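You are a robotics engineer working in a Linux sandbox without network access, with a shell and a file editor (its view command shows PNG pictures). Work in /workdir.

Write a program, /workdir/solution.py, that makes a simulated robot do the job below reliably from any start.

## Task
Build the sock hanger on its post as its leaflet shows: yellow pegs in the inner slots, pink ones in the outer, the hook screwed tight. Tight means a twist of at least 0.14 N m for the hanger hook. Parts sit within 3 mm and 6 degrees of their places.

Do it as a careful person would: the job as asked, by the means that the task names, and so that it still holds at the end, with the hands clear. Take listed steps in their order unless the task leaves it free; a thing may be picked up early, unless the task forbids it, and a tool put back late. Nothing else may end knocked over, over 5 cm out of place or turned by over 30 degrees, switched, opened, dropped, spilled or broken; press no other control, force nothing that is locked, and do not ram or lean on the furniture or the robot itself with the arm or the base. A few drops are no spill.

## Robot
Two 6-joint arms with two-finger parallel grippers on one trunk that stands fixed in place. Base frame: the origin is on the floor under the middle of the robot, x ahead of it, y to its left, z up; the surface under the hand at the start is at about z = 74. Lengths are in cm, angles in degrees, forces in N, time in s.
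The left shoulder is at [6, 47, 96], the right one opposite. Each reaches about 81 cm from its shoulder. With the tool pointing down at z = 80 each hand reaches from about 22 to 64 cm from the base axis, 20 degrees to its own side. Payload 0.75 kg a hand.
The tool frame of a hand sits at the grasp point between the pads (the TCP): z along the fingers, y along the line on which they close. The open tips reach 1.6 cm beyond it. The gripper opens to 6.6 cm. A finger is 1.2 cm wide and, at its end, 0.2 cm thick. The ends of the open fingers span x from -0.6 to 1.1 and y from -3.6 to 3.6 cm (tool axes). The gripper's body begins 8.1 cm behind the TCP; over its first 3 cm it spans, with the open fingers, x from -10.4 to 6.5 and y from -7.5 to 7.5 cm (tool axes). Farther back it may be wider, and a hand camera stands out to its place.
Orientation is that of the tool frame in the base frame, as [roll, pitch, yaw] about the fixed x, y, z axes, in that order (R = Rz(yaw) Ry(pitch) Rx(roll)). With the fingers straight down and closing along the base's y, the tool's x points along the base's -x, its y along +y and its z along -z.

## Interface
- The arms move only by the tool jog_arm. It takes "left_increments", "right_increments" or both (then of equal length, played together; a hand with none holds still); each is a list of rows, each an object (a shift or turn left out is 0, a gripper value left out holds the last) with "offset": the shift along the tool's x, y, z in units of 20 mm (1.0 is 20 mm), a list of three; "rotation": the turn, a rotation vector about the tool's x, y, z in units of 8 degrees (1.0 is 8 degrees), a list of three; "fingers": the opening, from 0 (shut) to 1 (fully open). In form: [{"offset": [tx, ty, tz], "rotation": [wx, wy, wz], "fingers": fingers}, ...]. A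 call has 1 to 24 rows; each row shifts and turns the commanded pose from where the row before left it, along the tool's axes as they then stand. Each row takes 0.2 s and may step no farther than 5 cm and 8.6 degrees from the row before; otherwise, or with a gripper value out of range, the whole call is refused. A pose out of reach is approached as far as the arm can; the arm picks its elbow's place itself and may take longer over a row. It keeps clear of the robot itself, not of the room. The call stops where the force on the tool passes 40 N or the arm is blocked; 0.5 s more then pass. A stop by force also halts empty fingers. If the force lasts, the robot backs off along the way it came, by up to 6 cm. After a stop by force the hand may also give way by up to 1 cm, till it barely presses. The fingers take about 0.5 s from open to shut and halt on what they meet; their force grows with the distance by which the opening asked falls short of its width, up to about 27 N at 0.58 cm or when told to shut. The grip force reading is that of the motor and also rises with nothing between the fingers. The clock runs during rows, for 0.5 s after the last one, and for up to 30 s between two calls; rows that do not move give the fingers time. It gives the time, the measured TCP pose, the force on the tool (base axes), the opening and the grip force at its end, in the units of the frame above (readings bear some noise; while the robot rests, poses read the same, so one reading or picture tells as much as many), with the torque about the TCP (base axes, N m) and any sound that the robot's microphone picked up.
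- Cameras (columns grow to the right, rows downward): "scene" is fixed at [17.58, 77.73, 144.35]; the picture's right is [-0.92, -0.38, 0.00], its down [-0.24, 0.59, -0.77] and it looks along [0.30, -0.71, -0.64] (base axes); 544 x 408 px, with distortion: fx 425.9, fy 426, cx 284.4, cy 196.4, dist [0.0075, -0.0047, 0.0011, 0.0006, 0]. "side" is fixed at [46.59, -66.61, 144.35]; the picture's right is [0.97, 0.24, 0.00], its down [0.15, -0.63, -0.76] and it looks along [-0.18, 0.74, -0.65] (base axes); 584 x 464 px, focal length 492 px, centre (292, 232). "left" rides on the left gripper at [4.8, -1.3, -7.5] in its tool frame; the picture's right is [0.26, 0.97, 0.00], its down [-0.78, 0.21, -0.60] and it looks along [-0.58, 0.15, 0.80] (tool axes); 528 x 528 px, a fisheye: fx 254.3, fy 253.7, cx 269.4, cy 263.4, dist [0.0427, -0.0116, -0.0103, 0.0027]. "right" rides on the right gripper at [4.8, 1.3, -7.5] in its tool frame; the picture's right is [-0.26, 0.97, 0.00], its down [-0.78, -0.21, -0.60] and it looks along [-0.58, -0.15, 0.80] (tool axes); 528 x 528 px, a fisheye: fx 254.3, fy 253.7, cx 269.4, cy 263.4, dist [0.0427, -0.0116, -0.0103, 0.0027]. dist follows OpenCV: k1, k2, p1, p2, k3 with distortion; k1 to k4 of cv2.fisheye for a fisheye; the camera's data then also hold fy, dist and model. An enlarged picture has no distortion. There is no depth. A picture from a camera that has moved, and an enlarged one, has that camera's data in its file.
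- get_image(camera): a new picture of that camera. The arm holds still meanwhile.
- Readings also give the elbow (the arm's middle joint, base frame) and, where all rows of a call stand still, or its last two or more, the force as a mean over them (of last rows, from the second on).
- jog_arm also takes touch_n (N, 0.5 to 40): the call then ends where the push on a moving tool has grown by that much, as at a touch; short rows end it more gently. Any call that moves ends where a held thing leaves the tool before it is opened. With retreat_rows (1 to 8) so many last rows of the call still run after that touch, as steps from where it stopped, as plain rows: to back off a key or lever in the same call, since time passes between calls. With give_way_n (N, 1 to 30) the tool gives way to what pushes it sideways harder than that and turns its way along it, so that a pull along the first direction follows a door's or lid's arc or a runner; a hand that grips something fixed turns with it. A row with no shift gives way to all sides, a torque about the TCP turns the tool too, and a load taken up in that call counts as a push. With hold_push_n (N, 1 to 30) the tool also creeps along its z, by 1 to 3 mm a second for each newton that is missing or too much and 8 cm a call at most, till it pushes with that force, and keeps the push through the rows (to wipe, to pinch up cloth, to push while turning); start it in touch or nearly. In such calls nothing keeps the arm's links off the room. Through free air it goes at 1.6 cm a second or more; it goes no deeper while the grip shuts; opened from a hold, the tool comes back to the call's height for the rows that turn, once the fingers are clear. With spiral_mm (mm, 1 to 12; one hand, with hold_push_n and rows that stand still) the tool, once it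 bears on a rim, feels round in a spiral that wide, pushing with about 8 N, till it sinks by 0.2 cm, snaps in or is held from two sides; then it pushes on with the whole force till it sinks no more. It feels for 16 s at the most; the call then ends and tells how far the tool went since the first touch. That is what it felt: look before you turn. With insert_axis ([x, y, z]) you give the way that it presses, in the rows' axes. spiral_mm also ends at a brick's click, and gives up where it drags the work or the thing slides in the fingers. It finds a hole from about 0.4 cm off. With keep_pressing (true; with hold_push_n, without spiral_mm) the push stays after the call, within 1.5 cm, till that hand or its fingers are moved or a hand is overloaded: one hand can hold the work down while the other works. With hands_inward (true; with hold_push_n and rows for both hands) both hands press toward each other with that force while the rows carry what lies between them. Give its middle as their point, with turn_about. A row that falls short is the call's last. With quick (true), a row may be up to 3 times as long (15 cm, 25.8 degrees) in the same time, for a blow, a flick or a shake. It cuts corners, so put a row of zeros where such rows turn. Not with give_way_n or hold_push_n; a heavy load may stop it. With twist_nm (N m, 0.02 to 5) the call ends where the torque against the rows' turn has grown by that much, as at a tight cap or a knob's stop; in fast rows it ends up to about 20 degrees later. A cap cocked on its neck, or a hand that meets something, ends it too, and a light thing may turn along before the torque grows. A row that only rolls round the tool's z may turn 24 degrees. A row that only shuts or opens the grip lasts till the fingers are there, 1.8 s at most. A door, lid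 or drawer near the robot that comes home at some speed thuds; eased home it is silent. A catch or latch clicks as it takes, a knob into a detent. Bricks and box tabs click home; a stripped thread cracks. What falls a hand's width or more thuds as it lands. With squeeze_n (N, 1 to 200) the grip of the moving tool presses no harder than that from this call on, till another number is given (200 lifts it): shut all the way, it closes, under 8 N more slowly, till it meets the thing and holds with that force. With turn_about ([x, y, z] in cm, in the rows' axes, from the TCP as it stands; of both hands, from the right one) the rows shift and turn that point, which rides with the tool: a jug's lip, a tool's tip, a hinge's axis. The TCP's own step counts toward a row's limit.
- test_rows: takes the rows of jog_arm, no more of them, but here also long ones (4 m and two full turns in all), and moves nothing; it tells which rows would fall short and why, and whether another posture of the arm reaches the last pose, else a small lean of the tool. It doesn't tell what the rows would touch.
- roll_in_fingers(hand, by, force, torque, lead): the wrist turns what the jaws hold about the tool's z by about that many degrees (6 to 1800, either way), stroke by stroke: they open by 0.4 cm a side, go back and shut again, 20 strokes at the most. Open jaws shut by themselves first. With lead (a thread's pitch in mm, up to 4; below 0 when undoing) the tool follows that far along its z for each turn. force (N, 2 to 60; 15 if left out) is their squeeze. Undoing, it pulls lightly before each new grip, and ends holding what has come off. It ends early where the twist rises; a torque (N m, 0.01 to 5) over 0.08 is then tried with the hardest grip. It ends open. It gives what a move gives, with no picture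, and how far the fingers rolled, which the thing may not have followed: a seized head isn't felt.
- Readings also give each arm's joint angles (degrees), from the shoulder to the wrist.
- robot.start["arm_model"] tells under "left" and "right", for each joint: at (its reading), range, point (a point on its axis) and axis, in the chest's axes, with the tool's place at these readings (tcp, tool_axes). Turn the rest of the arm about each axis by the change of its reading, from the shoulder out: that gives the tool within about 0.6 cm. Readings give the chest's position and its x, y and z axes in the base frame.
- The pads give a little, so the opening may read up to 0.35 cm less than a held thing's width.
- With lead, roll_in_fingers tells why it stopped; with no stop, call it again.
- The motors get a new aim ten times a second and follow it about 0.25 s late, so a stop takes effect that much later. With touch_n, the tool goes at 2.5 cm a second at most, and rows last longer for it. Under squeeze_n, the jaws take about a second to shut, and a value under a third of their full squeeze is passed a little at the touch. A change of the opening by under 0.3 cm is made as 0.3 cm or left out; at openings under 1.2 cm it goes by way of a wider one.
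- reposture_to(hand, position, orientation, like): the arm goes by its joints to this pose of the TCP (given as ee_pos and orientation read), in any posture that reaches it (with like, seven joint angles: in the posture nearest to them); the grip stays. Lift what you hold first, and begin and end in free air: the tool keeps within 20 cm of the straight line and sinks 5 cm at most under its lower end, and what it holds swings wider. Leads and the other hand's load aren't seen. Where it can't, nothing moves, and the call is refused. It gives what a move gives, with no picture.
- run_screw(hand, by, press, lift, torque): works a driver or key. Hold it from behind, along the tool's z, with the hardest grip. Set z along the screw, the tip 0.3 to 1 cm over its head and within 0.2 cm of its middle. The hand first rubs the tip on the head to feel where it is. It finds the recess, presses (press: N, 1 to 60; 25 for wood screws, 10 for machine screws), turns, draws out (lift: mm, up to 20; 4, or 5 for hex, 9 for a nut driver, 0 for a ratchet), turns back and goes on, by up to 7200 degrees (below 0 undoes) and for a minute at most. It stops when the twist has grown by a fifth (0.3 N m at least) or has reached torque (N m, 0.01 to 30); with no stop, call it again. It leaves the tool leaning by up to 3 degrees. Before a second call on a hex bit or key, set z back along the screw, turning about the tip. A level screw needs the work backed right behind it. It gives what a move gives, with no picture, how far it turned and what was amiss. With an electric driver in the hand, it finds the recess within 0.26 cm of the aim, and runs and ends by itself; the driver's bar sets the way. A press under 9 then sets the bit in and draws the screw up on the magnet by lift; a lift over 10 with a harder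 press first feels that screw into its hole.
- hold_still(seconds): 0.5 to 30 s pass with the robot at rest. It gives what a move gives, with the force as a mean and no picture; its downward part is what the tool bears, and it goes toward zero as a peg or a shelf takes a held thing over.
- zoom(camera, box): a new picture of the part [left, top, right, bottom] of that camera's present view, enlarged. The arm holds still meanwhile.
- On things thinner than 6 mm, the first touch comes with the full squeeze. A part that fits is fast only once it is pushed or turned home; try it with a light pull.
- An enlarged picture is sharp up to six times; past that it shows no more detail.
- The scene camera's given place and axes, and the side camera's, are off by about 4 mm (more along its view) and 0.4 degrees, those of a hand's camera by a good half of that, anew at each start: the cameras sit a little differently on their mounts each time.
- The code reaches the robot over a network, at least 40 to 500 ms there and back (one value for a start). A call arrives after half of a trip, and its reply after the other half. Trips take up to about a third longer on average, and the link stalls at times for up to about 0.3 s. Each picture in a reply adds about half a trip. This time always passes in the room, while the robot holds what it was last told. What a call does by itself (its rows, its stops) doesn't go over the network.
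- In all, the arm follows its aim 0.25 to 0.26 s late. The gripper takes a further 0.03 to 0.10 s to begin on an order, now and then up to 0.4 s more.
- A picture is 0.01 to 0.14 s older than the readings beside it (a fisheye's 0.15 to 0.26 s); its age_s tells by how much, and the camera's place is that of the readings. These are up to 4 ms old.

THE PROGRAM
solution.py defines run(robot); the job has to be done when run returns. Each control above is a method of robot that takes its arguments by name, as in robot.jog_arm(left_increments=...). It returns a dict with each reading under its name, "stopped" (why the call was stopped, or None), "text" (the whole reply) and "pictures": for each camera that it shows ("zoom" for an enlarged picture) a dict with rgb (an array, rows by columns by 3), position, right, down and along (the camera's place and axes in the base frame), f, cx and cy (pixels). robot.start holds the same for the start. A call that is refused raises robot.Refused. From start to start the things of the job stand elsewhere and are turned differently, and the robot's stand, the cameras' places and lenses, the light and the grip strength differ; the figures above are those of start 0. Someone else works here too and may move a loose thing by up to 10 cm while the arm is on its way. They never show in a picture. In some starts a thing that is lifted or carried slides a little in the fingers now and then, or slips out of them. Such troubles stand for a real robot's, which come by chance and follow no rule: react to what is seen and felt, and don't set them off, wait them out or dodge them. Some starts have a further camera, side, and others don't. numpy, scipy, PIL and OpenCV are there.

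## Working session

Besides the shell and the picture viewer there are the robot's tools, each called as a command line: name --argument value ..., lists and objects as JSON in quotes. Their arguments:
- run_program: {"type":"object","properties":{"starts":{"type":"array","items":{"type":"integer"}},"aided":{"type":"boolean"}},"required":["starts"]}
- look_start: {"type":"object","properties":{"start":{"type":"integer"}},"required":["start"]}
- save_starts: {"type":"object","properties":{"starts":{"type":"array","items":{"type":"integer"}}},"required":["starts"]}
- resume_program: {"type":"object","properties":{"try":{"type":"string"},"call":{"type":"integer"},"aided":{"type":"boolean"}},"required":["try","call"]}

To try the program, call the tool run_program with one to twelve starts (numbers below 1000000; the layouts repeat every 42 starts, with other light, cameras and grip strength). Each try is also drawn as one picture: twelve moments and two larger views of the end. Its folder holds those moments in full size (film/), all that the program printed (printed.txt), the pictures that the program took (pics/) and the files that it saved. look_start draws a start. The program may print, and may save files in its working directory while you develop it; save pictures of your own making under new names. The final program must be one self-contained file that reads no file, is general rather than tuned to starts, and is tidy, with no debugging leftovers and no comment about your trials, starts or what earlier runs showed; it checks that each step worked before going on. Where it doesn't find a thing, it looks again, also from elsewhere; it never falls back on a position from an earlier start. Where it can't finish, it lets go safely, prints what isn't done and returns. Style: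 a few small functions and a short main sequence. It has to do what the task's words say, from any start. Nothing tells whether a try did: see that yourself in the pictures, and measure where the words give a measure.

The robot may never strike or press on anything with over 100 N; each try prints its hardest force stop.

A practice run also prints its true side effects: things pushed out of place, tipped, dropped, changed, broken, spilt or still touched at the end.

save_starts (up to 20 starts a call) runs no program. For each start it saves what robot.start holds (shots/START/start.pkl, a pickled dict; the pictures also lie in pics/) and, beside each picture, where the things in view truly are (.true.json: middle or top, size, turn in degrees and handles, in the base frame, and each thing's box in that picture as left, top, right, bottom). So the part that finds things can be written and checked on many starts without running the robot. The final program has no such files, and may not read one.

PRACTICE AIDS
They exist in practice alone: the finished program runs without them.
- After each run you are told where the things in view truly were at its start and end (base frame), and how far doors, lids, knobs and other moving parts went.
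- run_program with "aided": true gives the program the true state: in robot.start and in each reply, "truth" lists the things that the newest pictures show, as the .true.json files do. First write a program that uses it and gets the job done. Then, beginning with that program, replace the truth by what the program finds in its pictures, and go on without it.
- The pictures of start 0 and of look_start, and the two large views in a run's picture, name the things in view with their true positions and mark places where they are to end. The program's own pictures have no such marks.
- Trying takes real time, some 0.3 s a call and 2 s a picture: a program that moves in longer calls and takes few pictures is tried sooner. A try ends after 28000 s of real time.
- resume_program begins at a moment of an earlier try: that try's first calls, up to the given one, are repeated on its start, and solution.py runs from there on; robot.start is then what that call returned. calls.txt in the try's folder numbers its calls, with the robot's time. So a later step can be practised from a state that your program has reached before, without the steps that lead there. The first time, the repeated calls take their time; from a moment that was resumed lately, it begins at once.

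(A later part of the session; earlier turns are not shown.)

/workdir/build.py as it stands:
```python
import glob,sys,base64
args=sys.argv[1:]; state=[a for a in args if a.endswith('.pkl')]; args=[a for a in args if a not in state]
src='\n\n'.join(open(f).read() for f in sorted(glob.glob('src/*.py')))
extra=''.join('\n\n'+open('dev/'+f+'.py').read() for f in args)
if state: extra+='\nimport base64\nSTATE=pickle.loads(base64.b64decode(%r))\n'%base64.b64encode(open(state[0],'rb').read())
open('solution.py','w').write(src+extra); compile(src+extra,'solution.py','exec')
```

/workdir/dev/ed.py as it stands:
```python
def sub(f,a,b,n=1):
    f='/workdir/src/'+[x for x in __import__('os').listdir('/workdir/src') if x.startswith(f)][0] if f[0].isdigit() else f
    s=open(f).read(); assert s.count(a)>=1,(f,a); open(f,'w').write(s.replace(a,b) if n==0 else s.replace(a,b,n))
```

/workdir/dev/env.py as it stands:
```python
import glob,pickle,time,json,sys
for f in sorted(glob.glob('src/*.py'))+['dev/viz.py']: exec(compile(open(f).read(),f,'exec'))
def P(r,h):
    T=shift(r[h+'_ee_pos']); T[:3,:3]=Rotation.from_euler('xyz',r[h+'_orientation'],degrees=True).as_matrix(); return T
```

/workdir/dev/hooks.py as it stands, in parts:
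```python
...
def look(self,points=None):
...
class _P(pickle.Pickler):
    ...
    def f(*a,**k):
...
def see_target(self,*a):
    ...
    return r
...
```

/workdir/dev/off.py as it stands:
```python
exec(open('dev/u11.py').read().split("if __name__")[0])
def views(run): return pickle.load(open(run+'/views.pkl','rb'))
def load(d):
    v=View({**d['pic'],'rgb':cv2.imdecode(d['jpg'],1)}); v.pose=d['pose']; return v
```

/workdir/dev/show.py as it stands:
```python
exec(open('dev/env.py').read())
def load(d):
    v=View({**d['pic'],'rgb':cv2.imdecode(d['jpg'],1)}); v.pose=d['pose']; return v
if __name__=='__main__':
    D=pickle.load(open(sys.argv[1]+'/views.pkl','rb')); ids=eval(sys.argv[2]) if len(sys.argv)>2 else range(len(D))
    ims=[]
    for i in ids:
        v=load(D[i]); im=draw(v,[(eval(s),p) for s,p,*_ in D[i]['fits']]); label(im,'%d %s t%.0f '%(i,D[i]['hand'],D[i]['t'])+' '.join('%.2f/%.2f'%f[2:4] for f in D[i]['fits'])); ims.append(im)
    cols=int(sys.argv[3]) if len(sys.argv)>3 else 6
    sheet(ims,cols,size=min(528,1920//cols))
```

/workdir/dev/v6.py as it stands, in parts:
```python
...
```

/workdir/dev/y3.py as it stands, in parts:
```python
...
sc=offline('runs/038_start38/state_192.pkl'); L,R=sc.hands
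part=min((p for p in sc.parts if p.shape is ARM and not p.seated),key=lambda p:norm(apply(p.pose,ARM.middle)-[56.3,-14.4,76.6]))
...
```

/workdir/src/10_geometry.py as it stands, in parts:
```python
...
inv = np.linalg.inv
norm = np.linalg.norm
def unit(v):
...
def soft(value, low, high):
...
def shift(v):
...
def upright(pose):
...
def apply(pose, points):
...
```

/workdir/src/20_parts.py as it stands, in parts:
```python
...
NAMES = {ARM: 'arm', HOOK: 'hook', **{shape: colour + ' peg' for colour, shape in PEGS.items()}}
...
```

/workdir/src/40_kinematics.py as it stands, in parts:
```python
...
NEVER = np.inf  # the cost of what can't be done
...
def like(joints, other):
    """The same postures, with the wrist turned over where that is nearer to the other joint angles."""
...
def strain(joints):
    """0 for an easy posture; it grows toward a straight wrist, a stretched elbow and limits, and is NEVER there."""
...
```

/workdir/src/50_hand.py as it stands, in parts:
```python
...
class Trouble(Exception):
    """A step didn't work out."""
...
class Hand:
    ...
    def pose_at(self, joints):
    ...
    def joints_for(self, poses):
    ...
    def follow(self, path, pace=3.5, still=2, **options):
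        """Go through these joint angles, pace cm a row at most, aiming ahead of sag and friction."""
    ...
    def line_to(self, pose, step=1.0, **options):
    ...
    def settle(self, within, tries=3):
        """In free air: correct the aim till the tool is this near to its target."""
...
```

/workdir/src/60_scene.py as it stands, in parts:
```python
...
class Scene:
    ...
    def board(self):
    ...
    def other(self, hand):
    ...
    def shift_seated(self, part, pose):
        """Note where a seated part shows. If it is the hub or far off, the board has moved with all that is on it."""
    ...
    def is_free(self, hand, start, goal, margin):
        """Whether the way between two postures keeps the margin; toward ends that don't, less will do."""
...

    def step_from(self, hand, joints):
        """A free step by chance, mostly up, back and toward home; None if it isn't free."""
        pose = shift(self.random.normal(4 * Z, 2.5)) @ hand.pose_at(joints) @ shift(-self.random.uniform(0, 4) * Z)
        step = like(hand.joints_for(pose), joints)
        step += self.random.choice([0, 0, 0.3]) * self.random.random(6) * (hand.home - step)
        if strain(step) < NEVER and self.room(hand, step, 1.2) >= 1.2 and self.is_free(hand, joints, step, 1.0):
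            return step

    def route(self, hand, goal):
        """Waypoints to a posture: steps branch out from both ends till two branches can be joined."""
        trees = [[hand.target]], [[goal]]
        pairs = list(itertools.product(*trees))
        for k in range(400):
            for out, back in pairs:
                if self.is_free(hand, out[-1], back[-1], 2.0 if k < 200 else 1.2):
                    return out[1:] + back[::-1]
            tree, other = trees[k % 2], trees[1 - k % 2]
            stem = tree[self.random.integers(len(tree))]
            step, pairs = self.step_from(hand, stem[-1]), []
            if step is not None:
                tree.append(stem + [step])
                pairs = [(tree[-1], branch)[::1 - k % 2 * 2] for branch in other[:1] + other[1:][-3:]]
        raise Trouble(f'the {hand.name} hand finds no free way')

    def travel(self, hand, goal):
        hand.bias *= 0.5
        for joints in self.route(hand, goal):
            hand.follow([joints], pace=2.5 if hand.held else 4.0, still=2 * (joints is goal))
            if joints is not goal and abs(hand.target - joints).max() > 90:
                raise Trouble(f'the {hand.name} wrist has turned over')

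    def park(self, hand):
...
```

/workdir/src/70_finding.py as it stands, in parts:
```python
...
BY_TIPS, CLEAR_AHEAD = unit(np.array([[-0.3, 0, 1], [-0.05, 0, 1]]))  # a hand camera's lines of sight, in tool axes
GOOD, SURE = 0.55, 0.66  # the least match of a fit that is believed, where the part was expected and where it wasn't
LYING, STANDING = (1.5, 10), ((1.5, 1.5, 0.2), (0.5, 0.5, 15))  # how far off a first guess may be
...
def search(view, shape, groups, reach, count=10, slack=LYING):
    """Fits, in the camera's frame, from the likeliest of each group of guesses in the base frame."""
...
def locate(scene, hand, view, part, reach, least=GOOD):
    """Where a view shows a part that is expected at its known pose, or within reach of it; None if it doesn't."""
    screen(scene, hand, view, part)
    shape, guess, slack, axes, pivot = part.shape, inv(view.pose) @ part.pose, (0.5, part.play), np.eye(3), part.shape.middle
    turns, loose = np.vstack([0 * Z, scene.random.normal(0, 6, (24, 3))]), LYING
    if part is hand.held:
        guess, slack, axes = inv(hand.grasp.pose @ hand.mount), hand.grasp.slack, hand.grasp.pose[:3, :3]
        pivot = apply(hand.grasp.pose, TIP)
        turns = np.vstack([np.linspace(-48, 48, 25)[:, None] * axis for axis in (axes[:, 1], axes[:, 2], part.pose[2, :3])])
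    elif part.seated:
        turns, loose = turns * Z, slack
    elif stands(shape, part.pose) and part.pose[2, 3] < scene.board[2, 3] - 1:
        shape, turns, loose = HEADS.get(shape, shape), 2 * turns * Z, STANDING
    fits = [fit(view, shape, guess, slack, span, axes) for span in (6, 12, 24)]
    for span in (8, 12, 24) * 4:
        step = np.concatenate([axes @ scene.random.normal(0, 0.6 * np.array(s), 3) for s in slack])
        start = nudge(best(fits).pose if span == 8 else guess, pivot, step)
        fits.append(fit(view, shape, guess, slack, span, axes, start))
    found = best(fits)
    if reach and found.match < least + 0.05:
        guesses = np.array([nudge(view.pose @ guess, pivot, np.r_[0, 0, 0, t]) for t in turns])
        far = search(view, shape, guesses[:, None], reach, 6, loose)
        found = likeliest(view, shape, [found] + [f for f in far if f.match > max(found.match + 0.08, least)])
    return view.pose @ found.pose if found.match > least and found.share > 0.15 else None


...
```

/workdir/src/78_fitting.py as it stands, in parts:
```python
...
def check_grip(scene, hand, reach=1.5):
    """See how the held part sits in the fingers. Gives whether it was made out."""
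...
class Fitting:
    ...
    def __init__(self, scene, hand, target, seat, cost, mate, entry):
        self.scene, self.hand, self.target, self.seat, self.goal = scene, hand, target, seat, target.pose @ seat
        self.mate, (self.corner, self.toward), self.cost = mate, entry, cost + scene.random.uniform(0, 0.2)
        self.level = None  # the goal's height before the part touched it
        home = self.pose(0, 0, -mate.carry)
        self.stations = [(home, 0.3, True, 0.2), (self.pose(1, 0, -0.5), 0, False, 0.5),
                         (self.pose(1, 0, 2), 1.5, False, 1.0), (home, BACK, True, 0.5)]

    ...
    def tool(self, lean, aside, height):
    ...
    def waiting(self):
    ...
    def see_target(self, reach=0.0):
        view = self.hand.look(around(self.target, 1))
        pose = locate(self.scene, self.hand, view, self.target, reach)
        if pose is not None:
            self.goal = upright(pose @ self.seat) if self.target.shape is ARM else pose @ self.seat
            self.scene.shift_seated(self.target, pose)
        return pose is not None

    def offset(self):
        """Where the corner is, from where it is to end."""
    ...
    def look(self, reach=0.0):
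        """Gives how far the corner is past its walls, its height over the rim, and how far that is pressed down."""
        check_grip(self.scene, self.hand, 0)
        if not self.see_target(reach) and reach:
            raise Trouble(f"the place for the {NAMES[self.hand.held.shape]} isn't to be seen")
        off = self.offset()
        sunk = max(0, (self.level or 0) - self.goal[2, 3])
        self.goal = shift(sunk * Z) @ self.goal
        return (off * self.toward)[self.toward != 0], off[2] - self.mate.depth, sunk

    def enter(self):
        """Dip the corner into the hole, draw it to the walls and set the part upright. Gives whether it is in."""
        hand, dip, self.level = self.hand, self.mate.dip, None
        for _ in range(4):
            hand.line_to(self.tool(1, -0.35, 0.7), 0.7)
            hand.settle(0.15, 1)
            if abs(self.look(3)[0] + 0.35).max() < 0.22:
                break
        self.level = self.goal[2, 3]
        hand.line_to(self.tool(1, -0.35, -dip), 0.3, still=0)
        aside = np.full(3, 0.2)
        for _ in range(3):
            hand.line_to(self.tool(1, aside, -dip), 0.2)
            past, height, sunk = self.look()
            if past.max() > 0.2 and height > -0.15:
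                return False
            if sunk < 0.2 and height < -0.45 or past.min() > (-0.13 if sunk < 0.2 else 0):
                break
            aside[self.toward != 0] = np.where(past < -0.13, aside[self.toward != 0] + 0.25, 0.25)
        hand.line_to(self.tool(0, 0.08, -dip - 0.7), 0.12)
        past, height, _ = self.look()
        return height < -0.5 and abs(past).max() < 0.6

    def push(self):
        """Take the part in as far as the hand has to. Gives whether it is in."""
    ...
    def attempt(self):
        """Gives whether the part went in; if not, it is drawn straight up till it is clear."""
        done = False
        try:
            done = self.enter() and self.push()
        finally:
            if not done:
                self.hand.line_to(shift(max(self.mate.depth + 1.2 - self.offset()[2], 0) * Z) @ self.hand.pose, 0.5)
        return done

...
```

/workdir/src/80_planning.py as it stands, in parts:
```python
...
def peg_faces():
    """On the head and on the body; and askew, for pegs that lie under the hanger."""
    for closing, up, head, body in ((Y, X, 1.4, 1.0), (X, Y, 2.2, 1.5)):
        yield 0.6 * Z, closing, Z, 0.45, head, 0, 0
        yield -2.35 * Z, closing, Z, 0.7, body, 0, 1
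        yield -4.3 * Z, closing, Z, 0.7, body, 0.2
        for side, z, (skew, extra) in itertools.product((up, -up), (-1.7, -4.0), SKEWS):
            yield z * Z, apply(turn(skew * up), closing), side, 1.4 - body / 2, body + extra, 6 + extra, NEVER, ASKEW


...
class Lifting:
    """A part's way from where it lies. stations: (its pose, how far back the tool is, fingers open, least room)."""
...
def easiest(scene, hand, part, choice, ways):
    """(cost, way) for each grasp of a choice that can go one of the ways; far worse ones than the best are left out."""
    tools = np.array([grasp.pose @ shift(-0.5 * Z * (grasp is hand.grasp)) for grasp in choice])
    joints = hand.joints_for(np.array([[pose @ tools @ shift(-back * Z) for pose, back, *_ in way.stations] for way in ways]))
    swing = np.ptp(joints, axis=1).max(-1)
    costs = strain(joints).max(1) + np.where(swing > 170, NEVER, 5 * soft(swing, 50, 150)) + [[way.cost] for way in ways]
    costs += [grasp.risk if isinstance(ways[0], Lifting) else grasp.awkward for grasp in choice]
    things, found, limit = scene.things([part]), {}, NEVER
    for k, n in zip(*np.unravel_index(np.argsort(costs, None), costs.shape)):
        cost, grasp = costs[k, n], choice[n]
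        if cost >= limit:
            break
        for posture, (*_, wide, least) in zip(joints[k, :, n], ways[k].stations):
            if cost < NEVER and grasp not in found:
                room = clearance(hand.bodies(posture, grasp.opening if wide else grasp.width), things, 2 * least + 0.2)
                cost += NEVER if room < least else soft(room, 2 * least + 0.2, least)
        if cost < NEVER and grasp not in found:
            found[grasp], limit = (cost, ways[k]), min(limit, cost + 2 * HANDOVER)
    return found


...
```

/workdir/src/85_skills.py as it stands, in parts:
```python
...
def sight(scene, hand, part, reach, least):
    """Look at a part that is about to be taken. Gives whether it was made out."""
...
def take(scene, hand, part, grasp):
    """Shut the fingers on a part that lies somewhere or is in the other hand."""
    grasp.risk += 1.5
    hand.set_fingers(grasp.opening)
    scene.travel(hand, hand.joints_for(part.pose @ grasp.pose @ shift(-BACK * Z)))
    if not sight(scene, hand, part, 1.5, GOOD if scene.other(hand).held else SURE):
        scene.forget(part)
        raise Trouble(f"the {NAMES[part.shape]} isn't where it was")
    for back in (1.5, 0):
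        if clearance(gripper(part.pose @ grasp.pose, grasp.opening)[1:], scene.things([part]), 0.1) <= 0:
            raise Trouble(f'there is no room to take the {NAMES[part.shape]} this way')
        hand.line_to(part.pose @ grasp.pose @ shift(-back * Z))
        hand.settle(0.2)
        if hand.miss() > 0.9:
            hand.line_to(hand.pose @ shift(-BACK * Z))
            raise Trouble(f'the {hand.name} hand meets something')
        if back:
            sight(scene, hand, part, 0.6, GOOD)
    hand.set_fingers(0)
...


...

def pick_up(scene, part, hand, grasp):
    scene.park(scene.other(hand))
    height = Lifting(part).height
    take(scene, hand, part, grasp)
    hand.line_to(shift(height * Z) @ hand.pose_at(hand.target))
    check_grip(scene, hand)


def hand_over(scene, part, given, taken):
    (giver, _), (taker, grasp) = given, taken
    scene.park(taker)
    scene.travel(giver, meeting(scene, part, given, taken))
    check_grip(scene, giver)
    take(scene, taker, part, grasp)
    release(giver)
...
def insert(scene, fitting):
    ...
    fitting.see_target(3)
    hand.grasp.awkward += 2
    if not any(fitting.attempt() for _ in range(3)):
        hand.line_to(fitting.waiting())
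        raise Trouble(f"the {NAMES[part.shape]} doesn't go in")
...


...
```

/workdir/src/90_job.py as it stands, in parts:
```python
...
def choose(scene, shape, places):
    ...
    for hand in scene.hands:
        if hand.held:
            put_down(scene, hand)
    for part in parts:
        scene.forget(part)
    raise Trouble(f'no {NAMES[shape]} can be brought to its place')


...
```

```bash
cd /workdir; cat > /tmp/e2.py <<'EOF'
exec(open('/workdir/dev/ed.py').read())
sub('70','''[f for f in far if f.match > max(found.match + 0.08, least)])''','''[f for f in far if f.match > max(found.match + 0.08, least) and f.share > 0.15])''')
sub('70','''if found.match > least and found.share > 0.15 else None''','''if found.match > least + 3 * max(0.15 - found.share, 0) else None''')
sub('78','''        if not self.see_target(reach) and reach:
            raise Trouble(f"the place for the {NAMES[self.hand.held.shape]} isn't to be seen")
''','''        self.see_target(reach)
''')
sub('78','''            self.scene.shift_seated(self.target, pose)
''','''            self.scene.shift_seated(self.target, pose)
            self.seen = True
''')
sub('78','''        self.level = None  # the goal's height before the part touched it
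''','''        self.seen, self.level = False, None  # level: the goal's height before the part touched it
''')
sub('78','''    def enter(self):
        """Dip the corner into the hole, draw it to the walls and set the part upright. Gives whether it is in."""
        hand, dip, self.level = self.hand, self.mate.dip, None
        for _ in range(4):
            hand.line_to(self.tool(1, -0.35, 0.7), 0.7)
            hand.settle(0.15, 1)
            if abs(self.look(3)[0] + 0.35).max() < 0.22:
                break
        self.level = self.goal[2, 3]
''','''    def approach(self):
        """From the waiting place, bring the corner over the hole by sight."""
        hand, self.seen, self.level = self.hand, False, None
        check_grip(self.scene, hand)
        if not hand.grasp.seen:
            raise Trouble(f"the {NAMES[hand.held.shape]} isn't made out in the fingers")
        self.see_target(3)
        for _ in range(4):
            hand.line_to(self.tool(1, -0.35, 0.7), 0.7)
            hand.settle(0.15, 1)
            if abs(self.look(3)[0] + 0.35).max() < 0.22:
                break
        if not self.seen:
            raise Trouble(f"the place for the {NAMES[hand.held.shape]} isn't to be seen")

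    def enter(self):
        """Dip the corner into the hole, draw it to the walls and set the part upright. Gives whether it is in."""
        hand, dip, self.level = self.hand, self.mate.dip, self.goal[2, 3]
''')
sub('78','''        """Gives whether the part went in; if not, it is drawn straight up till it is clear."""
        done = False
        try:
            done = self.enter() and self.push()
        finally:
            if not done:
                self.hand.line_to(shift(max(self.mate.depth + 1.2 - self.offset()[2], 0) * Z) @ self.hand.pose, 0.5)
''','''        """Gives whether the part went in; if not, it is drawn straight up and back to the waiting place."""
        hand, done = self.hand, False
        try:
            self.approach()
            done = self.enter() and self.push()
        finally:
            if not done:
                hand.line_to(shift(max(self.mate.depth + 1.2 - self.offset()[2], 0) * Z) @ hand.pose, 0.5)
                hand.line_to(self.waiting())
''')
sub('85','''    check_grip(scene, hand)
    if not hand.grasp.seen:
        raise Trouble(f"the {NAMES[part.shape]} isn't made out in the fingers")
    fitting.see_target(3)
    hand.grasp.awkward += 2
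    if not any(fitting.attempt() for _ in range(3)):
        hand.line_to(fitting.waiting())
''','''    hand.grasp.awkward += 2
    if not any(fitting.attempt() for _ in range(3)):
''')
sub('85','''1.5, GOOD if scene.other(hand).held else SURE)''','''1.5, FAIR if scene.other(hand).held else SURE)''')
sub('70','''GOOD, SURE = 0.55, 0.66  # the least match of a fit that is believed, where the part was expected and where it wasn't''',
'''FAIR, GOOD, SURE = 0.46, 0.55, 0.66  # the least match of a part that must be there, should be there or may be there''')
# planner
sub('80','''    for closing, up, head, body in ((Y, X, 1.4, 1.0), (X, Y, 2.2, 1.5)):
        yield 0.6 * Z, closing, Z, 0.45, head, 0, 0
        yield -2.35 * Z, closing, Z, 0.7, body, 0, 1
''','''    for closing, up, head, body, awkward in ((Y, X, 1.4, 1.0, 2.5), (X, Y, 2.2, 1.5, 0)):
        yield 0.6 * Z, closing, Z, 0.45, head, 0, awkward
        yield -2.35 * Z, closing, Z, 0.7, body, 0, awkward + 1
''')
sub('80','''    costs += [grasp.risk if isinstance(ways[0], Lifting) else grasp.awkward for grasp in choice]
''','''    if isinstance(ways[0], Lifting):
        costs += [grasp.risk for grasp in choice]
    else:
        costs += [grasp.awkward for grasp in choice] + 2 * soft(joints[..., 2].min(1), 62, 30) ** 2
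''')
sub('90','''        if hand.held:
            scene.park(scene.other(hand))
            scene.park(hand)
            if not check_grip(scene, hand):
''','''        if hand.held and not check_grip(scene, hand):
            scene.park(scene.other(hand))
            scene.park(hand)
            if not check_grip(scene, hand):
''')
EOF
python /tmp/e2.py; (python dev/v6.py 0 > /tmp/v60.txt 2>&1 & python dev/v6.py 1 > /tmp/v61.txt 2>&1; wait); cat /tmp/v60.txt /tmp/v61.txt
```

```text
(40.2, -4.0) 0:rH/0.0 2:rH/0.1 3:rH/0.0 1:rHlBrBlH/0.1 0:rH/0.0 3:rH/0.0 2:rH/0.1 1:rH/4.4 38s
(45.2, -9.0) 0:rH/0.0 2:rH/0.1 3:rH/0.0 1:rHlB/3.9 0:rH/0.1 3:rH/0.0 2:rH/0.1 1:rH/4.9 27s
(45.2, 1.0) 0:rH/0.2 2:rH/0.3 3:rH/0.5 1:rHlB/2.6 0:rH/0.3 3:rH/0.0 2:rH/0.3 1:rHlB/2.3 28s
(45.2, 11.0) 0:rH/0.8 2:rH/1.2 3:rH/2.7 1:rHlB/2.4 0:rH/0.8 3:rH/1.0 2:rH/1.0 1:rHlB/2.1 27s
(50.2, -4.0) 0:rH/0.2 2:rH/0.2 3:rH/0.5 1:rHlB/4.0 0:rH/0.2 3:rH/0.0 2:rH/0.3 1:rHlB/3.1 23s
(50.2, 6.0) 0:rH/0.7 2:rH/0.8 3:rH/2.7 1:rHlB/2.2 0:rH/0.7 3:rH/0.8 2:rH/0.9 1:rHlB/2.1 21s
(55.2, -4.0) 0:rH/0.4 2:rH/0.3 3:rH/2.6 1:rHlB/3.9 0:rH/0.6 3:rH/0.0 2:rH/0.3 1:rHlB/2.9 19s
(40.2, 6.0) 0:rH/0.2 2:rH/0.3 3:rH/0.5 1:rHlB/4.8 0:rH/0.2 3:rH/0.0 2:rH/0.4 1:rHlB/2.7 39s
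(45.2, -4.0) 0:rH/0.1 3:rH/0.0 2:rH/0.1 1:rHlB/1.9 0:rH/0.1 3:rH/0.0 2:rH/0.3 1:rHlB/1.8 28s
(45.2, 6.0) 0:rH/0.3 2:rH/0.5 3:rH/2.6 1:rHlB/2.6 0:rH/0.3 3:rH/0.1 2:rH/0.7 1:rHlB/2.2 27s
(50.2, -9.0) 0:rH/0.1 2:rH/0.1 3:rH/0.0 1:rHlB/4.0 0:rH/0.1 3:rH/0.0 2:rH/0.1 1:rHlB/3.3 23s
(50.2, 1.0) 0:rH/0.3 2:rH/0.4 3:rH/2.6 1:rHlB/2.7 0:rH/0.3 3:rH/0.0 2:rH/0.5 1:rHlB/2.4 22s
(50.2, 11.0) 0:rH/2.1 2:rH/1.8 3:rH/2.8 1:rHlB/2.2 0:rH/1.9 3:rH/2.6 2:rH/1.4 1:rHlB/2.0 21s
(55.2, 1.0) 0:rH/0.8 2:rH/0.7 3:rH/2.7 1:rHlB/2.9 0:rH/0.9 2:rH/1.0 3:rH/2.0 1:rHlB/2.5 16s
```

```bash
cd /workdir; cat > /tmp/e3.py <<'EOF'
exec(open('/workdir/dev/ed.py').read())
sub('60','''        """A free step by chance, mostly up, back and toward home; None if it isn't free."""
        pose = shift(self.random.normal(4 * Z, 2.5)) @ hand.pose_at(joints) @ shift(-self.random.uniform(0, 4) * Z)
        step = like(hand.joints_for(pose), joints)
        step += self.random.choice([0, 0, 0.3]) * self.random.random(6) * (hand.home - step)
        if strain(step) < NEVER and self.room(hand, step, 1.2) >= 1.2 and self.is_free(hand, joints, step, 1.0):
            return step
''','''        """A free step by chance, mostly up, back and toward home; None if none turns up."""
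        room = self.room(hand, joints, 1.2)
        for size in (1, 1, 1, 0.6, 0.6, 0.3, 0.3):
            pose = shift(size * self.random.normal(4 * Z, 2.5)) @ hand.pose_at(joints) @ shift(-size * self.random.uniform(0, 4) * Z)
            step = like(hand.joints_for(pose), joints)
            step += size * self.random.choice([0, 0, 0.3]) * self.random.random(6) * (hand.home - step)
            if (strain(step) < NEVER and self.room(hand, step, 1.2) >= np.clip(room, size, 1.2)
                    and self.is_free(hand, joints, step, min(size, 1.0))):
                return step
''')
EOF
python /tmp/e3.py; cat >> dev/y3.py <<'EOF'
for k in range(6):
    t0=time.time()
    try: r=sc.route(R,R.home); print(len(r),[R.pose_at(j)[:3,3].round(1) for j in r],time.time()-t0)
    except Trouble as t: print(t,time.time()-t0)
EOF
python dev/y3.py
```

```text
[22.08 65.44 31.55 15.79 84.97 87.04] 1.617350168560983 1.7131777
GROUND [44.97 -3.41 84.66] (np.float32(3.1817293), np.float32(3.4553394))
RACKS [44.97 -3.41 84.66] (np.float32(3.1462193), np.float32(1.7131777))
LEAFLET [44.97 -3.41 84.66] (np.float32(3.9922037), np.float32(3.224907))
STAND [0. 0. 0.] (5, np.float32(3.824089))
PEGS['pink'] [ 52.73 -29.35  81.46] (5, np.float32(3.4659114))
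PEGS['yellow'] [ 52.76 -24.6   81.46] (np.float32(4.1096377), np.float32(2.3315852))
ARM [44.97 -3.41 84.66] (np.float32(3.2085204), np.float32(2.8210015))
strain ok 129 room ok 30 steps 147
the right hand finds no free way 7.143052577972412
6 [array([ 58.8, -20.6,  80. ]), array([ 59.2, -21.4,  80.2]), array([ 59.6, -26.3,  79.7]), array([ 59.7, -26.2,  80.9]), array([ 60.5, -28.2,  83.7]), array([ 31.6, -37.7, 110.6])] 5.025409936904907
the right hand finds no free way 7.441881895065308
the right hand finds no free way 7.027031183242798
the right hand finds no free way 6.663229942321777
5 [array([ 58. , -19.8,  80.4]), array([ 58.5, -20.6,  82. ]), array([ 57.4, -21.8,  82.1]), array([ 55.7, -23.7,  86.8]), array([ 31.6, -37.7, 110.6])] 7.963360071182251
```

```bash
cd /workdir; cat > /tmp/e4.py <<'EOF'
exec(open('/workdir/dev/ed.py').read())
sub('60','''            stem = tree[self.random.integers(len(tree))]
''','''            stem = max((tree[n] for n in self.random.integers(len(tree), size=1 + k // 60)),
                       key=lambda stem: hand.pose_at(stem[-1])[2, 3])
''')
EOF
python /tmp/e4.py; sed -i 's/for k in range(6):/for k in range(12):/; s/print(len(r),\[R.pose_at(j)\[:3,3\].round(1) for j in r\],/print(len(r),R.pose_at(r[-2])[:3,3],/' dev/y3.py;  python dev/y3.py | tail -12
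```

```text
the right hand finds no free way 7.3948915004730225
the right hand finds no free way 6.397103786468506
the right hand finds no free way 7.4066503047943115
5 [ 59.99 -29.59  87.  ] 1.8873498439788818
the right hand finds no free way 7.3502280712127686
the right hand finds no free way 7.486060380935669
the right hand finds no free way 6.713879346847534
the right hand finds no free way 7.051161527633667
the right hand finds no free way 7.6675519943237305
the right hand finds no free way 7.922898054122925
the right hand finds no free way 7.122520208358765
the right hand finds no free way 6.983135938644409
```

```bash
cd /workdir; cat > /tmp/e5.py <<'EOF'
exec(open('/workdir/dev/ed.py').read())
s=open('/workdir/src/60_scene.py').read()
a=s.index('    def step_from'); b=s.index('    def travel')
s=s[:a]+'''    def grow(self, hand, tree):
        """Add a free step to a tree of ways, toward a point that is mostly above and behind its root."""
        ends = hand.pose_at([way[-1] for way in tree])
        aim = apply(ends[0], -self.random.uniform(0, 8) * Z) + self.random.normal(7 * Z, 7)
        k = norm(ends[:, :3, 3] - aim, axis=1).argmin()
        joints = tree[k][-1]
        homeward = self.random.choice([0, 0, 0.05]) * self.random.random(6) * (hand.home - joints)
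        for size, margin in ((6, 1.2), (3, 0.9), (1.5, 0.7)):
            step = like(hand.joints_for(shift(size * unit(aim - ends[k, :3, 3])) @ ends[k]), joints) + size * homeward
            if strain(step) < NEVER and self.room(hand, step, 2) > margin and self.is_free(hand, joints, step, margin):
                tree.append(tree[k] + [step])
                return True

    def route(self, hand, goal):
        """Waypoints to a posture: steps branch out from both ends till two branches can be joined."""
        trees = [[hand.target]], [[goal]]
        pairs = list(itertools.product(*trees))
        for k in range(800):
            for out, back in pairs:
                if self.is_free(hand, out[-1], back[-1], 2.0 if k < 200 else 1.2):
                    return out[1:] + back[::-1]
            tree, other = trees[k % 2], trees[1 - k % 2]
            branches = other[:1] + other[1:][-2:] if self.grow(hand, tree) else []
            pairs = [(tree[-1], branch)[::1 - k % 2 * 2] for branch in branches]
        raise Trouble(f'the {hand.name} hand finds no free way')

'''+s[b:]
open('/workdir/src/60_scene.py','w').write(s)
EOF
python /tmp/e5.py; sed -i '/^print(.strain ok/d' dev/y3.py;  python dev/y3.py | tail -12
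```

```text
the right hand finds no free way 9.374870538711548
13 [ 31.23 -32.69 113.88] 2.026820182800293
6 [ 59.15 -25.98  83.51] 4.20447301864624
7 [ 59.32 -26.59  83.04] 1.8424222469329834
6 [ 59.25 -27.6   83.04] 3.367933988571167
8 [ 55.84 -30.2   93.83] 1.4817821979522705
8 [ 59.54 -27.09  84.1 ] 1.1168935298919678
8 [ 60.48 -29.21  89.25] 2.297786235809326
7 [ 59.74 -28.25  85.01] 2.105351448059082
12 [ 37.43 -37.89 111.83] 1.3992156982421875
5 [ 59.22 -27.17  82.68] 1.3666009902954102
6 [ 58.14 -25.39  83.21] 4.091214895248413
```

```bash
cd /workdir; cat > /tmp/e6.py <<'EOF'
exec(open('/workdir/dev/ed.py').read())
sub('60','def grow(self, hand, tree):','def grow(self, hand, tree, margin):')
sub('60','''        for size, margin in ((6, 1.2), (3, 0.9), (1.5, 0.7)):''','''        for size in (6, 3, 1.5):''')
sub('60','''        for k in range(800):
            for out, back in pairs:
                if self.is_free(hand, out[-1], back[-1], 2.0 if k < 200 else 1.2):
''','''        for k, margin in enumerate([1.5] * 80 + [1.0] * 120 + [0.7] * 800):
            for out, back in pairs:
                if self.is_free(hand, out[-1], back[-1], margin + 0.5):
''')
sub('60','self.grow(hand, tree) else','self.grow(hand, tree, margin) else')
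sub('85','''def pick_up(scene, part, hand, grasp):
    scene.park(scene.other(hand))
    height = Lifting(part).height
    take(scene, hand, part, grasp)
    hand.line_to(shift(height * Z) @ hand.pose_at(hand.target))
    check_grip(scene, hand)
''','''def pick_up(scene, part, hand, grasp):
    """Lift a part and, if it lay by the table's edge, take it in over the board."""
    scene.park(scene.other(hand))
    height = Lifting(part).height
    take(scene, hand, part, grasp)
    hand.line_to(shift(height * Z) @ hand.pose_at(hand.target))
    check_grip(scene, hand)
    inward = -9 - apply(inv(scene.board) @ part.pose, part.shape.middle)[0]
    for rise in (0, 2, 4) if inward > 2 else ():
        goal = like(hand.joints_for(shift([inward, 0, rise]) @ hand.pose_at(hand.target)), hand.target)
        if strain(goal) < NEVER and scene.room(hand, goal, 2) > 1.5 and scene.is_free(hand, hand.target, goal, 1.5):
            hand.follow([goal], pace=2.5)
            break
''')
EOF
python /tmp/e6.py; python dev/y3.py | tail -12; sed -n 55,95p src/60_scene.py
```

```text
7 [ 59.07 -30.42  87.01] 2.532134532928467
12 [ 31.25 -40.77 115.74] 3.019681215286255
5 [ 58.5  -30.16 104.36] 2.577077865600586
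7 [ 58.73 -27.17  83.17] 4.67544412612915
5 [ 59.91 -30.2   87.33] 2.7628793716430664
5 [ 56.41 -26.99  90.53] 4.044948101043701
6 [ 61.55 -29.43  82.1 ] 2.062084913253784
5 [ 58.64 -24.11  86.05] 1.6758825778961182
10 [ 25.62 -37.41 111.38] 0.9128191471099854
5 [ 60.34 -27.77  84.28] 1.4713647365570068
8 [ 46.75 -21.26  93.91] 3.92924427986145
8 [ 61.12 -29.34  88.53] 2.6952877044677734
        return all(self.room(hand, steps[k], margin, obstacles) >= needs[k]
                   for k in self.random.permutation(len(steps)) if needs[k] > 0)

    def grow(self, hand, tree, margin):
        """Add a free step to a tree of ways, toward a point that is mostly above and behind its root."""
        ends = hand.pose_at([way[-1] for way in tree])
        aim = apply(ends[0], -self.random.uniform(0, 8) * Z) + self.random.normal(7 * Z, 7)
        k = norm(ends[:, :3, 3] - aim, axis=1).argmin()
        joints = tree[k][-1]
        homeward = self.random.choice([0, 0, 0.05]) * self.random.random(6) * (hand.home - joints)
        for size in (6, 3, 1.5):
            step = like(hand.joints_for(shift(size * unit(aim - ends[k, :3, 3])) @ ends[k]), joints) + size * homeward
            if strain(step) < NEVER and self.room(hand, step, 2) > margin and self.is_free(hand, joints, step, margin):
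                tree.append(tree[k] + [step])
                return True

    def route(self, hand, goal):
        """Waypoints to a posture: steps branch out from both ends till two branches can be joined."""
        trees = [[hand.target]], [[goal]]
        pairs = list(itertools.product(*trees))
        for k, margin in enumerate([1.5] * 80 + [1.0] * 120 + [0.7] * 800):
            for out, back in pairs:
                if self.is_free(hand, out[-1], back[-1], margin + 0.5):
                    return out[1:] + back[::-1]
            tree, other = trees[k % 2], trees[1 - k % 2]
            branches = other[:1] + other[1:][-2:] if self.grow(hand, tree, margin) else []
            pairs = [(tree[-1], branch)[::1 - k % 2 * 2] for branch in branches]
        raise Trouble(f'the {hand.name} hand finds no free way')

    def travel(self, hand, goal):
        hand.bias *= 0.5
        for joints in self.route(hand, goal):
            hand.follow([joints], pace=2.5 if hand.held else 4.0, still=2 * (joints is goal))
            if joints is not goal and abs(hand.target - joints).max() > 90:
                raise Trouble(f'the {hand.name} wrist has turned over')

    def park(self, hand):
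        if abs(hand.target - hand.home).max() > 3:
            self.travel(hand, hand.home)
```

```bash
cd /workdir; cat > dev/y7.py <<'EOF'
# replay the far in-hand / sighting cases of the 038 runs through the new locate
exec(open('dev/off.py').read())
say=lambda *a:None
cases=pickle.load(open('/tmp/y6.pkl','rb'))
print(len(cases))
import subprocess
EOF
python dev/y6.py | cut -c1-120
```

```text
034_start0 68 ARM m 0.79 jump 0.5 18 err 0.5 dtilt 0 w 2.58  pick_up Non
034_start26 196 PEGS['yel m 0.82 jump 1.3 0 err 0.2 dtilt 0 w 3.79  pick_up Non
034_start40 125 ARM m 0.69 jump 0.4 10 err 0.5 dtilt 0 w 2.6  pick_up Non
034_start40 277 PEGS['pin m 0.70 jump 3.9 38 err 4.3 dtilt 35 w 2.09  push None c
034_start40 300 PEGS['pin m 0.71 jump 1.3 11 err 1.2 dtilt 11 w 3.8  pick_up Non
034_start40 301 PEGS['pin m 0.64 jump 0.6 8 err 0.7 dtilt 4 w 3.8  pick_up Non
034_start8 317 PEGS['pin m 0.78 jump 1.6 2 err 0.6 dtilt 0 w 3.81  pick_up Non
035_start59 29 HOOK m 0.77 jump 0.3 20 err 0.3 dtilt 0 w 2.42  pick_up TRO
035_start59 243 PEGS['pin m 0.62 jump 2.3 44 err 2.3 dtilt 41 w 2.09  push None c
035_start63 52 HOOK m 0.71 jump 0.4 15 err 0.1 dtilt -1 w 4.33  pick_up TRO
035_start63 378 PEGS['pin m 0.67 jump 1.2 19 err 0.2 dtilt 1 w 3.82  pick_up TRO
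035_start63 388 PEGS['pin m 0.74 jump 3.6 31 err 3.9 dtilt 18 w 1.28  enter TROUB
038_start13 198 PEGS['yel m 0.85 jump 1.4 2 err 0.7 dtilt 0 w 3.78  pick_up Non
038_start13 316 PEGS['pin m 0.74 jump 1.0 17 err 0.8 dtilt -3 w 1.27  recover Non
038_start13 350 PEGS['pin m 0.81 jump 2.7 49 err 1.9 dtilt 23 w 1.27  enter TROUB
038_start13 354 PEGS['pin m 0.73 jump 0.7 11 err 0.9 dtilt -1 w 3.09  hand_over N
038_start14 287 PEGS['pin m 0.66 jump 2.4 32 err 2.7 dtilt 32 w 2.06  enter True 
038_start14 323 PEGS['pin m 0.65 jump 2.1 38 err 2.0 dtilt 36 w 2.06  push False 
038_start14 335 PEGS['pin m 0.78 jump 0.6 8 err 1.8 dtilt -6 w 2.17  enter True 
038_start15 103 ARM m 0.56 jump 0.9 19 err 0.5 dtilt 17 w 2.08  push False 
038_start15 105 ARM m 0.72 jump 1.0 19 err 0.8 dtilt 0 w 2.11  recover Non
038_start15 364 PEGS['pin m 0.56 jump 1.4 32 err 0.9 dtilt 35 w 0.9  hand_over N
038_start15 365 PEGS['pin m 0.60 jump 1.0 34 err 0.5 dtilt -1 w 0.9  hand_over N
038_start15 366 PEGS['pin m 0.58 jump 1.4 7 err 1.2 dtilt 0 w 2.98  hand_over N
038_start15 374 PEGS['pin m 0.64 jump 1.1 8 err 0.7 dtilt 1 w 2.98  hand_over N
038_start15 396 PEGS['pin m 0.70 jump 2.3 46 err 2.4 dtilt 36 w 1.28  push True c
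038_start18 258 PEGS['pin m 0.68 jump 0.5 15 err 1.2 dtilt 15 w 2.99  pick_up Non
038_start18 259 PEGS['pin m 0.66 jump 0.5 9 err 1.5 dtilt 23 w 2.99  pick_up Non
038_start18 260 PEGS['pin m 0.72 jump 1.2 22 err 0.5 dtilt 1 w 1.3  pick_up Non
038_start22 71 ARM m 0.62 jump 0.8 8 err 0.8 dtilt -0 w 2.11  enter True 
038_start22 291 PEGS['pin m 0.60 jump 2.4 42 err 2.4 dtilt 40 w 2.11  push False 
038_start22 293 PEGS['pin m 0.83 jump 1.6 4 err 0.9 dtilt -6 w 2.13  enter True 
038_start35 54 ARM m 0.75 jump 1.7 2 err 2.0 dtilt -180 w 3.81  FLIPPED vie
038_start42 69 ARM m 0.80 jump 0.7 17 err 0.5 dtilt 1 w 2.61  pick_up Non
038_start42 306 PEGS['pin m 0.58 jump 0.6 9 err 0.9 dtilt 6 w 3.0  hand_over N
```

```bash
cd /workdir; python - <<'EOF'
import re,glob,collections,numpy as np
for f in sorted(glob.glob('runs/03[458]_*/log.txt')):
    M=collections.defaultdict(list)
    for l in open(f):
        if m:=re.search(r'locate (\S+) n (\d+) m (\S+) s (\S+)',l): M[m[1]].append(float(m[3]))
    print(f[5:18].ljust(14),' '.join('%s %.2f/%.2f'%(k[:9].replace("PEGS['",''),np.percentile(M[k],10),np.median(M[k])) for k in sorted(M)))
EOF
python dev/show.py runs/038_start15 "(362,363,364,365,366,396)" 3
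```

```text
034_start0/lo  ARM 0.62/0.74 HUB 0.76/0.79
034_start10/l  ARM 0.66/0.77 HOOK 0.54/0.76 HUB 0.68/0.78 pin 0.66/0.74 yel 0.65/0.78
034_start17/l  ARM 0.66/0.75 HOOK 0.68/0.72 HUB 0.70/0.76 yel 0.68/0.76
034_start2/lo  ARM 0.65/0.75 HOOK 0.69/0.75 HUB 0.72/0.76 pin 0.62/0.76 yel 0.66/0.76
034_start21/l  ARM 0.62/0.74 HOOK 0.75/0.76 HUB 0.74/0.79
034_start24/l  ARM 0.57/0.77 HOOK 0.54/0.68 HUB 0.68/0.77 pin 0.63/0.70 yel 0.67/0.77
034_start26/l  ARM 0.68/0.78 HOOK 0.49/0.67 HUB 0.64/0.72 pin 0.68/0.74 yel 0.75/0.79
034_start40/l  ARM 0.62/0.76 HOOK 0.68/0.77 HUB 0.68/0.75 pin 0.63/0.74 yel 0.68/0.77
034_start5/lo  ARM 0.59/0.75 HOOK 0.73/0.77 HUB 0.73/0.79 yel 0.68/0.78
034_start8/lo  ARM 0.66/0.75 HOOK 0.71/0.74 HUB 0.61/0.72 pin 0.67/0.74 yel 0.73/0.79
035_start12/l  ARM 0.60/0.72 HOOK 0.42/0.42 HUB 0.70/0.76
035_start47/l  ARM 0.65/0.75 HOOK 0.67/0.73 HUB 0.68/0.77 pin 0.70/0.77 yel 0.62/0.76
035_start59/l  ARM 0.68/0.77 HOOK 0.52/0.68 HUB 0.71/0.77 pin 0.66/0.77 yel 0.67/0.77
035_start63/l  ARM 0.32/0.68 HOOK 0.68/0.73 HUB 0.69/0.77 pin 0.57/0.70 yel 0.67/0.75
038_start105/  ARM 0.67/0.70 HOOK 0.73/0.75 HUB 0.73/0.81
038_start13/l  ARM 0.65/0.77 HOOK 0.64/0.69 HUB 0.70/0.76 pin 0.60/0.72 yel 0.75/0.81
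038_start14/l  ARM 0.21/0.77 HOOK 0.68/0.79 HUB 0.70/0.75 pin 0.65/0.74 yel 0.70/0.79
038_start15/l  ARM 0.66/0.78 HOOK 0.52/0.68 HUB 0.33/0.74 pin 0.59/0.70 yel 0.71/0.77
038_start16/l  ARM 0.70/0.78 HOOK 0.67/0.72 HUB 0.69/0.74 pin 0.64/0.76 yel 0.67/0.79
038_start18/l  ARM 0.71/0.77 HOOK 0.69/0.76 HUB 0.67/0.72 pin 0.65/0.74 yel 0.68/0.78
038_start22/l  ARM 0.27/0.76 HOOK 0.68/0.74 HUB 0.69/0.77 pin 0.58/0.70 yel 0.71/0.78
038_start35/l  ARM 0.63/0.76 HOOK 0.67/0.71 HUB 0.68/0.75 pin 0.64/0.72 yel 0.66/0.77
038_start38/l  ARM 0.52/0.75 HOOK 0.66/0.69 HUB 0.78/0.79
038_start42/l  ARM 0.69/0.78 HOOK 0.67/0.72 HUB 0.73/0.76 pin 0.62/0.76 yel 0.61/0.79
```

View /workdir/a.png

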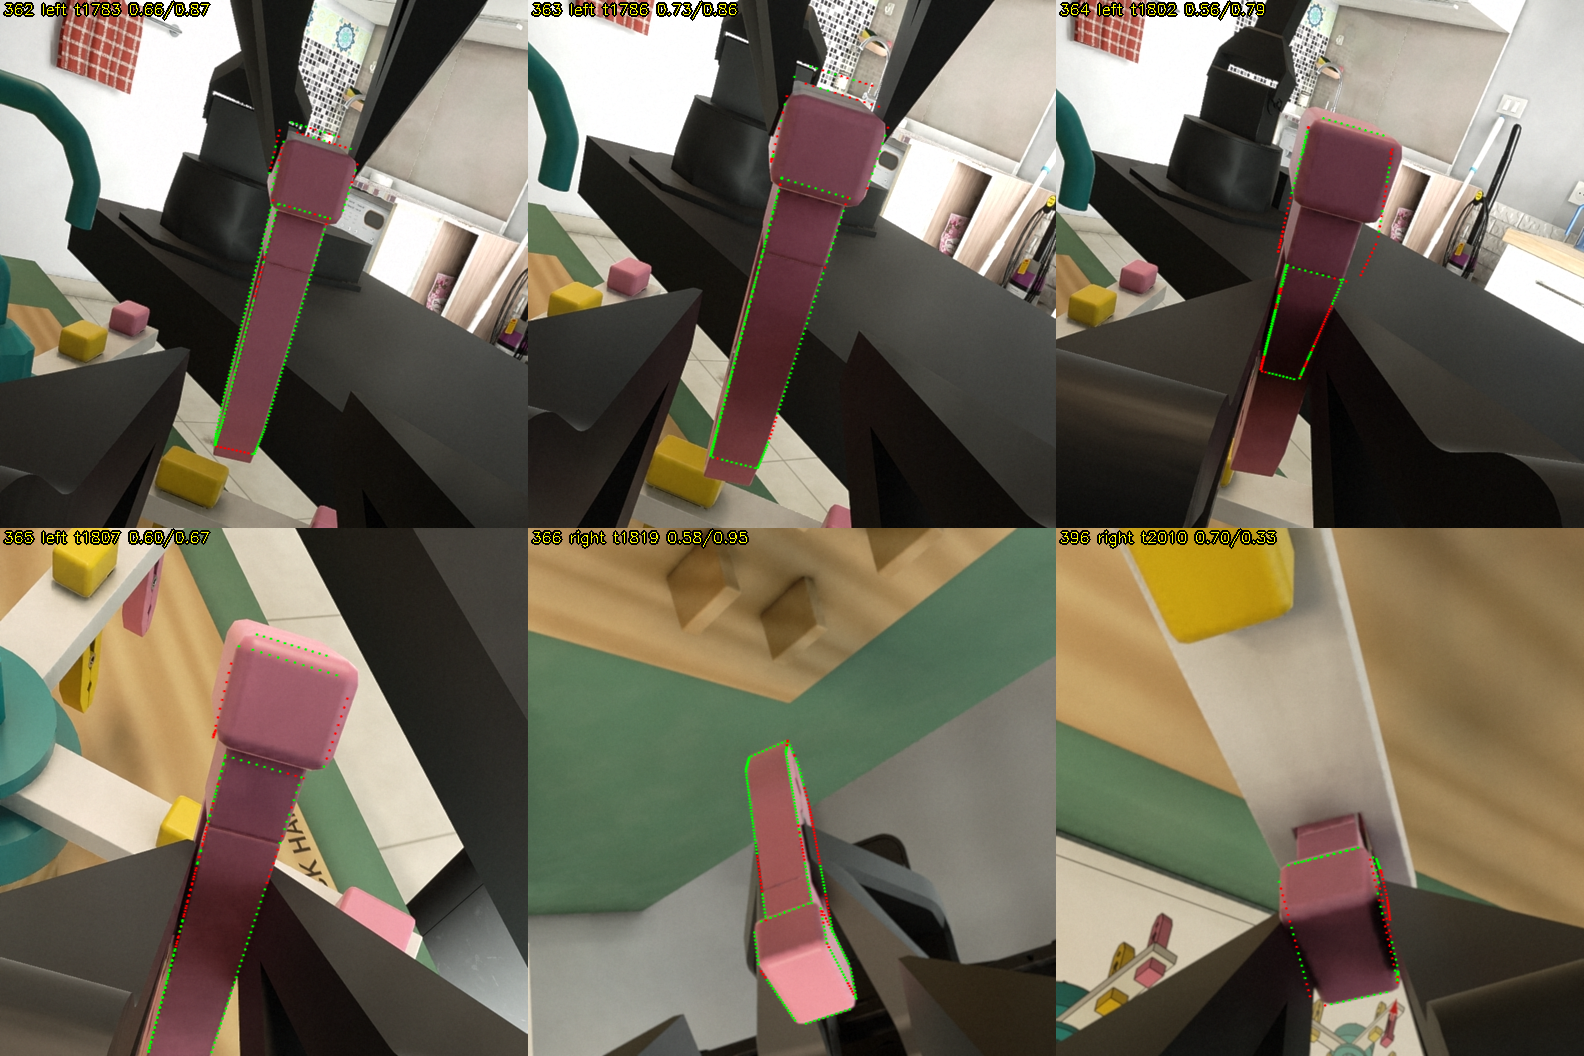

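```bash
cd /workdir; python build.py hooks x18; python -m pyflakes solution.py 2>/dev/null | head
```

```text
(no output)
```

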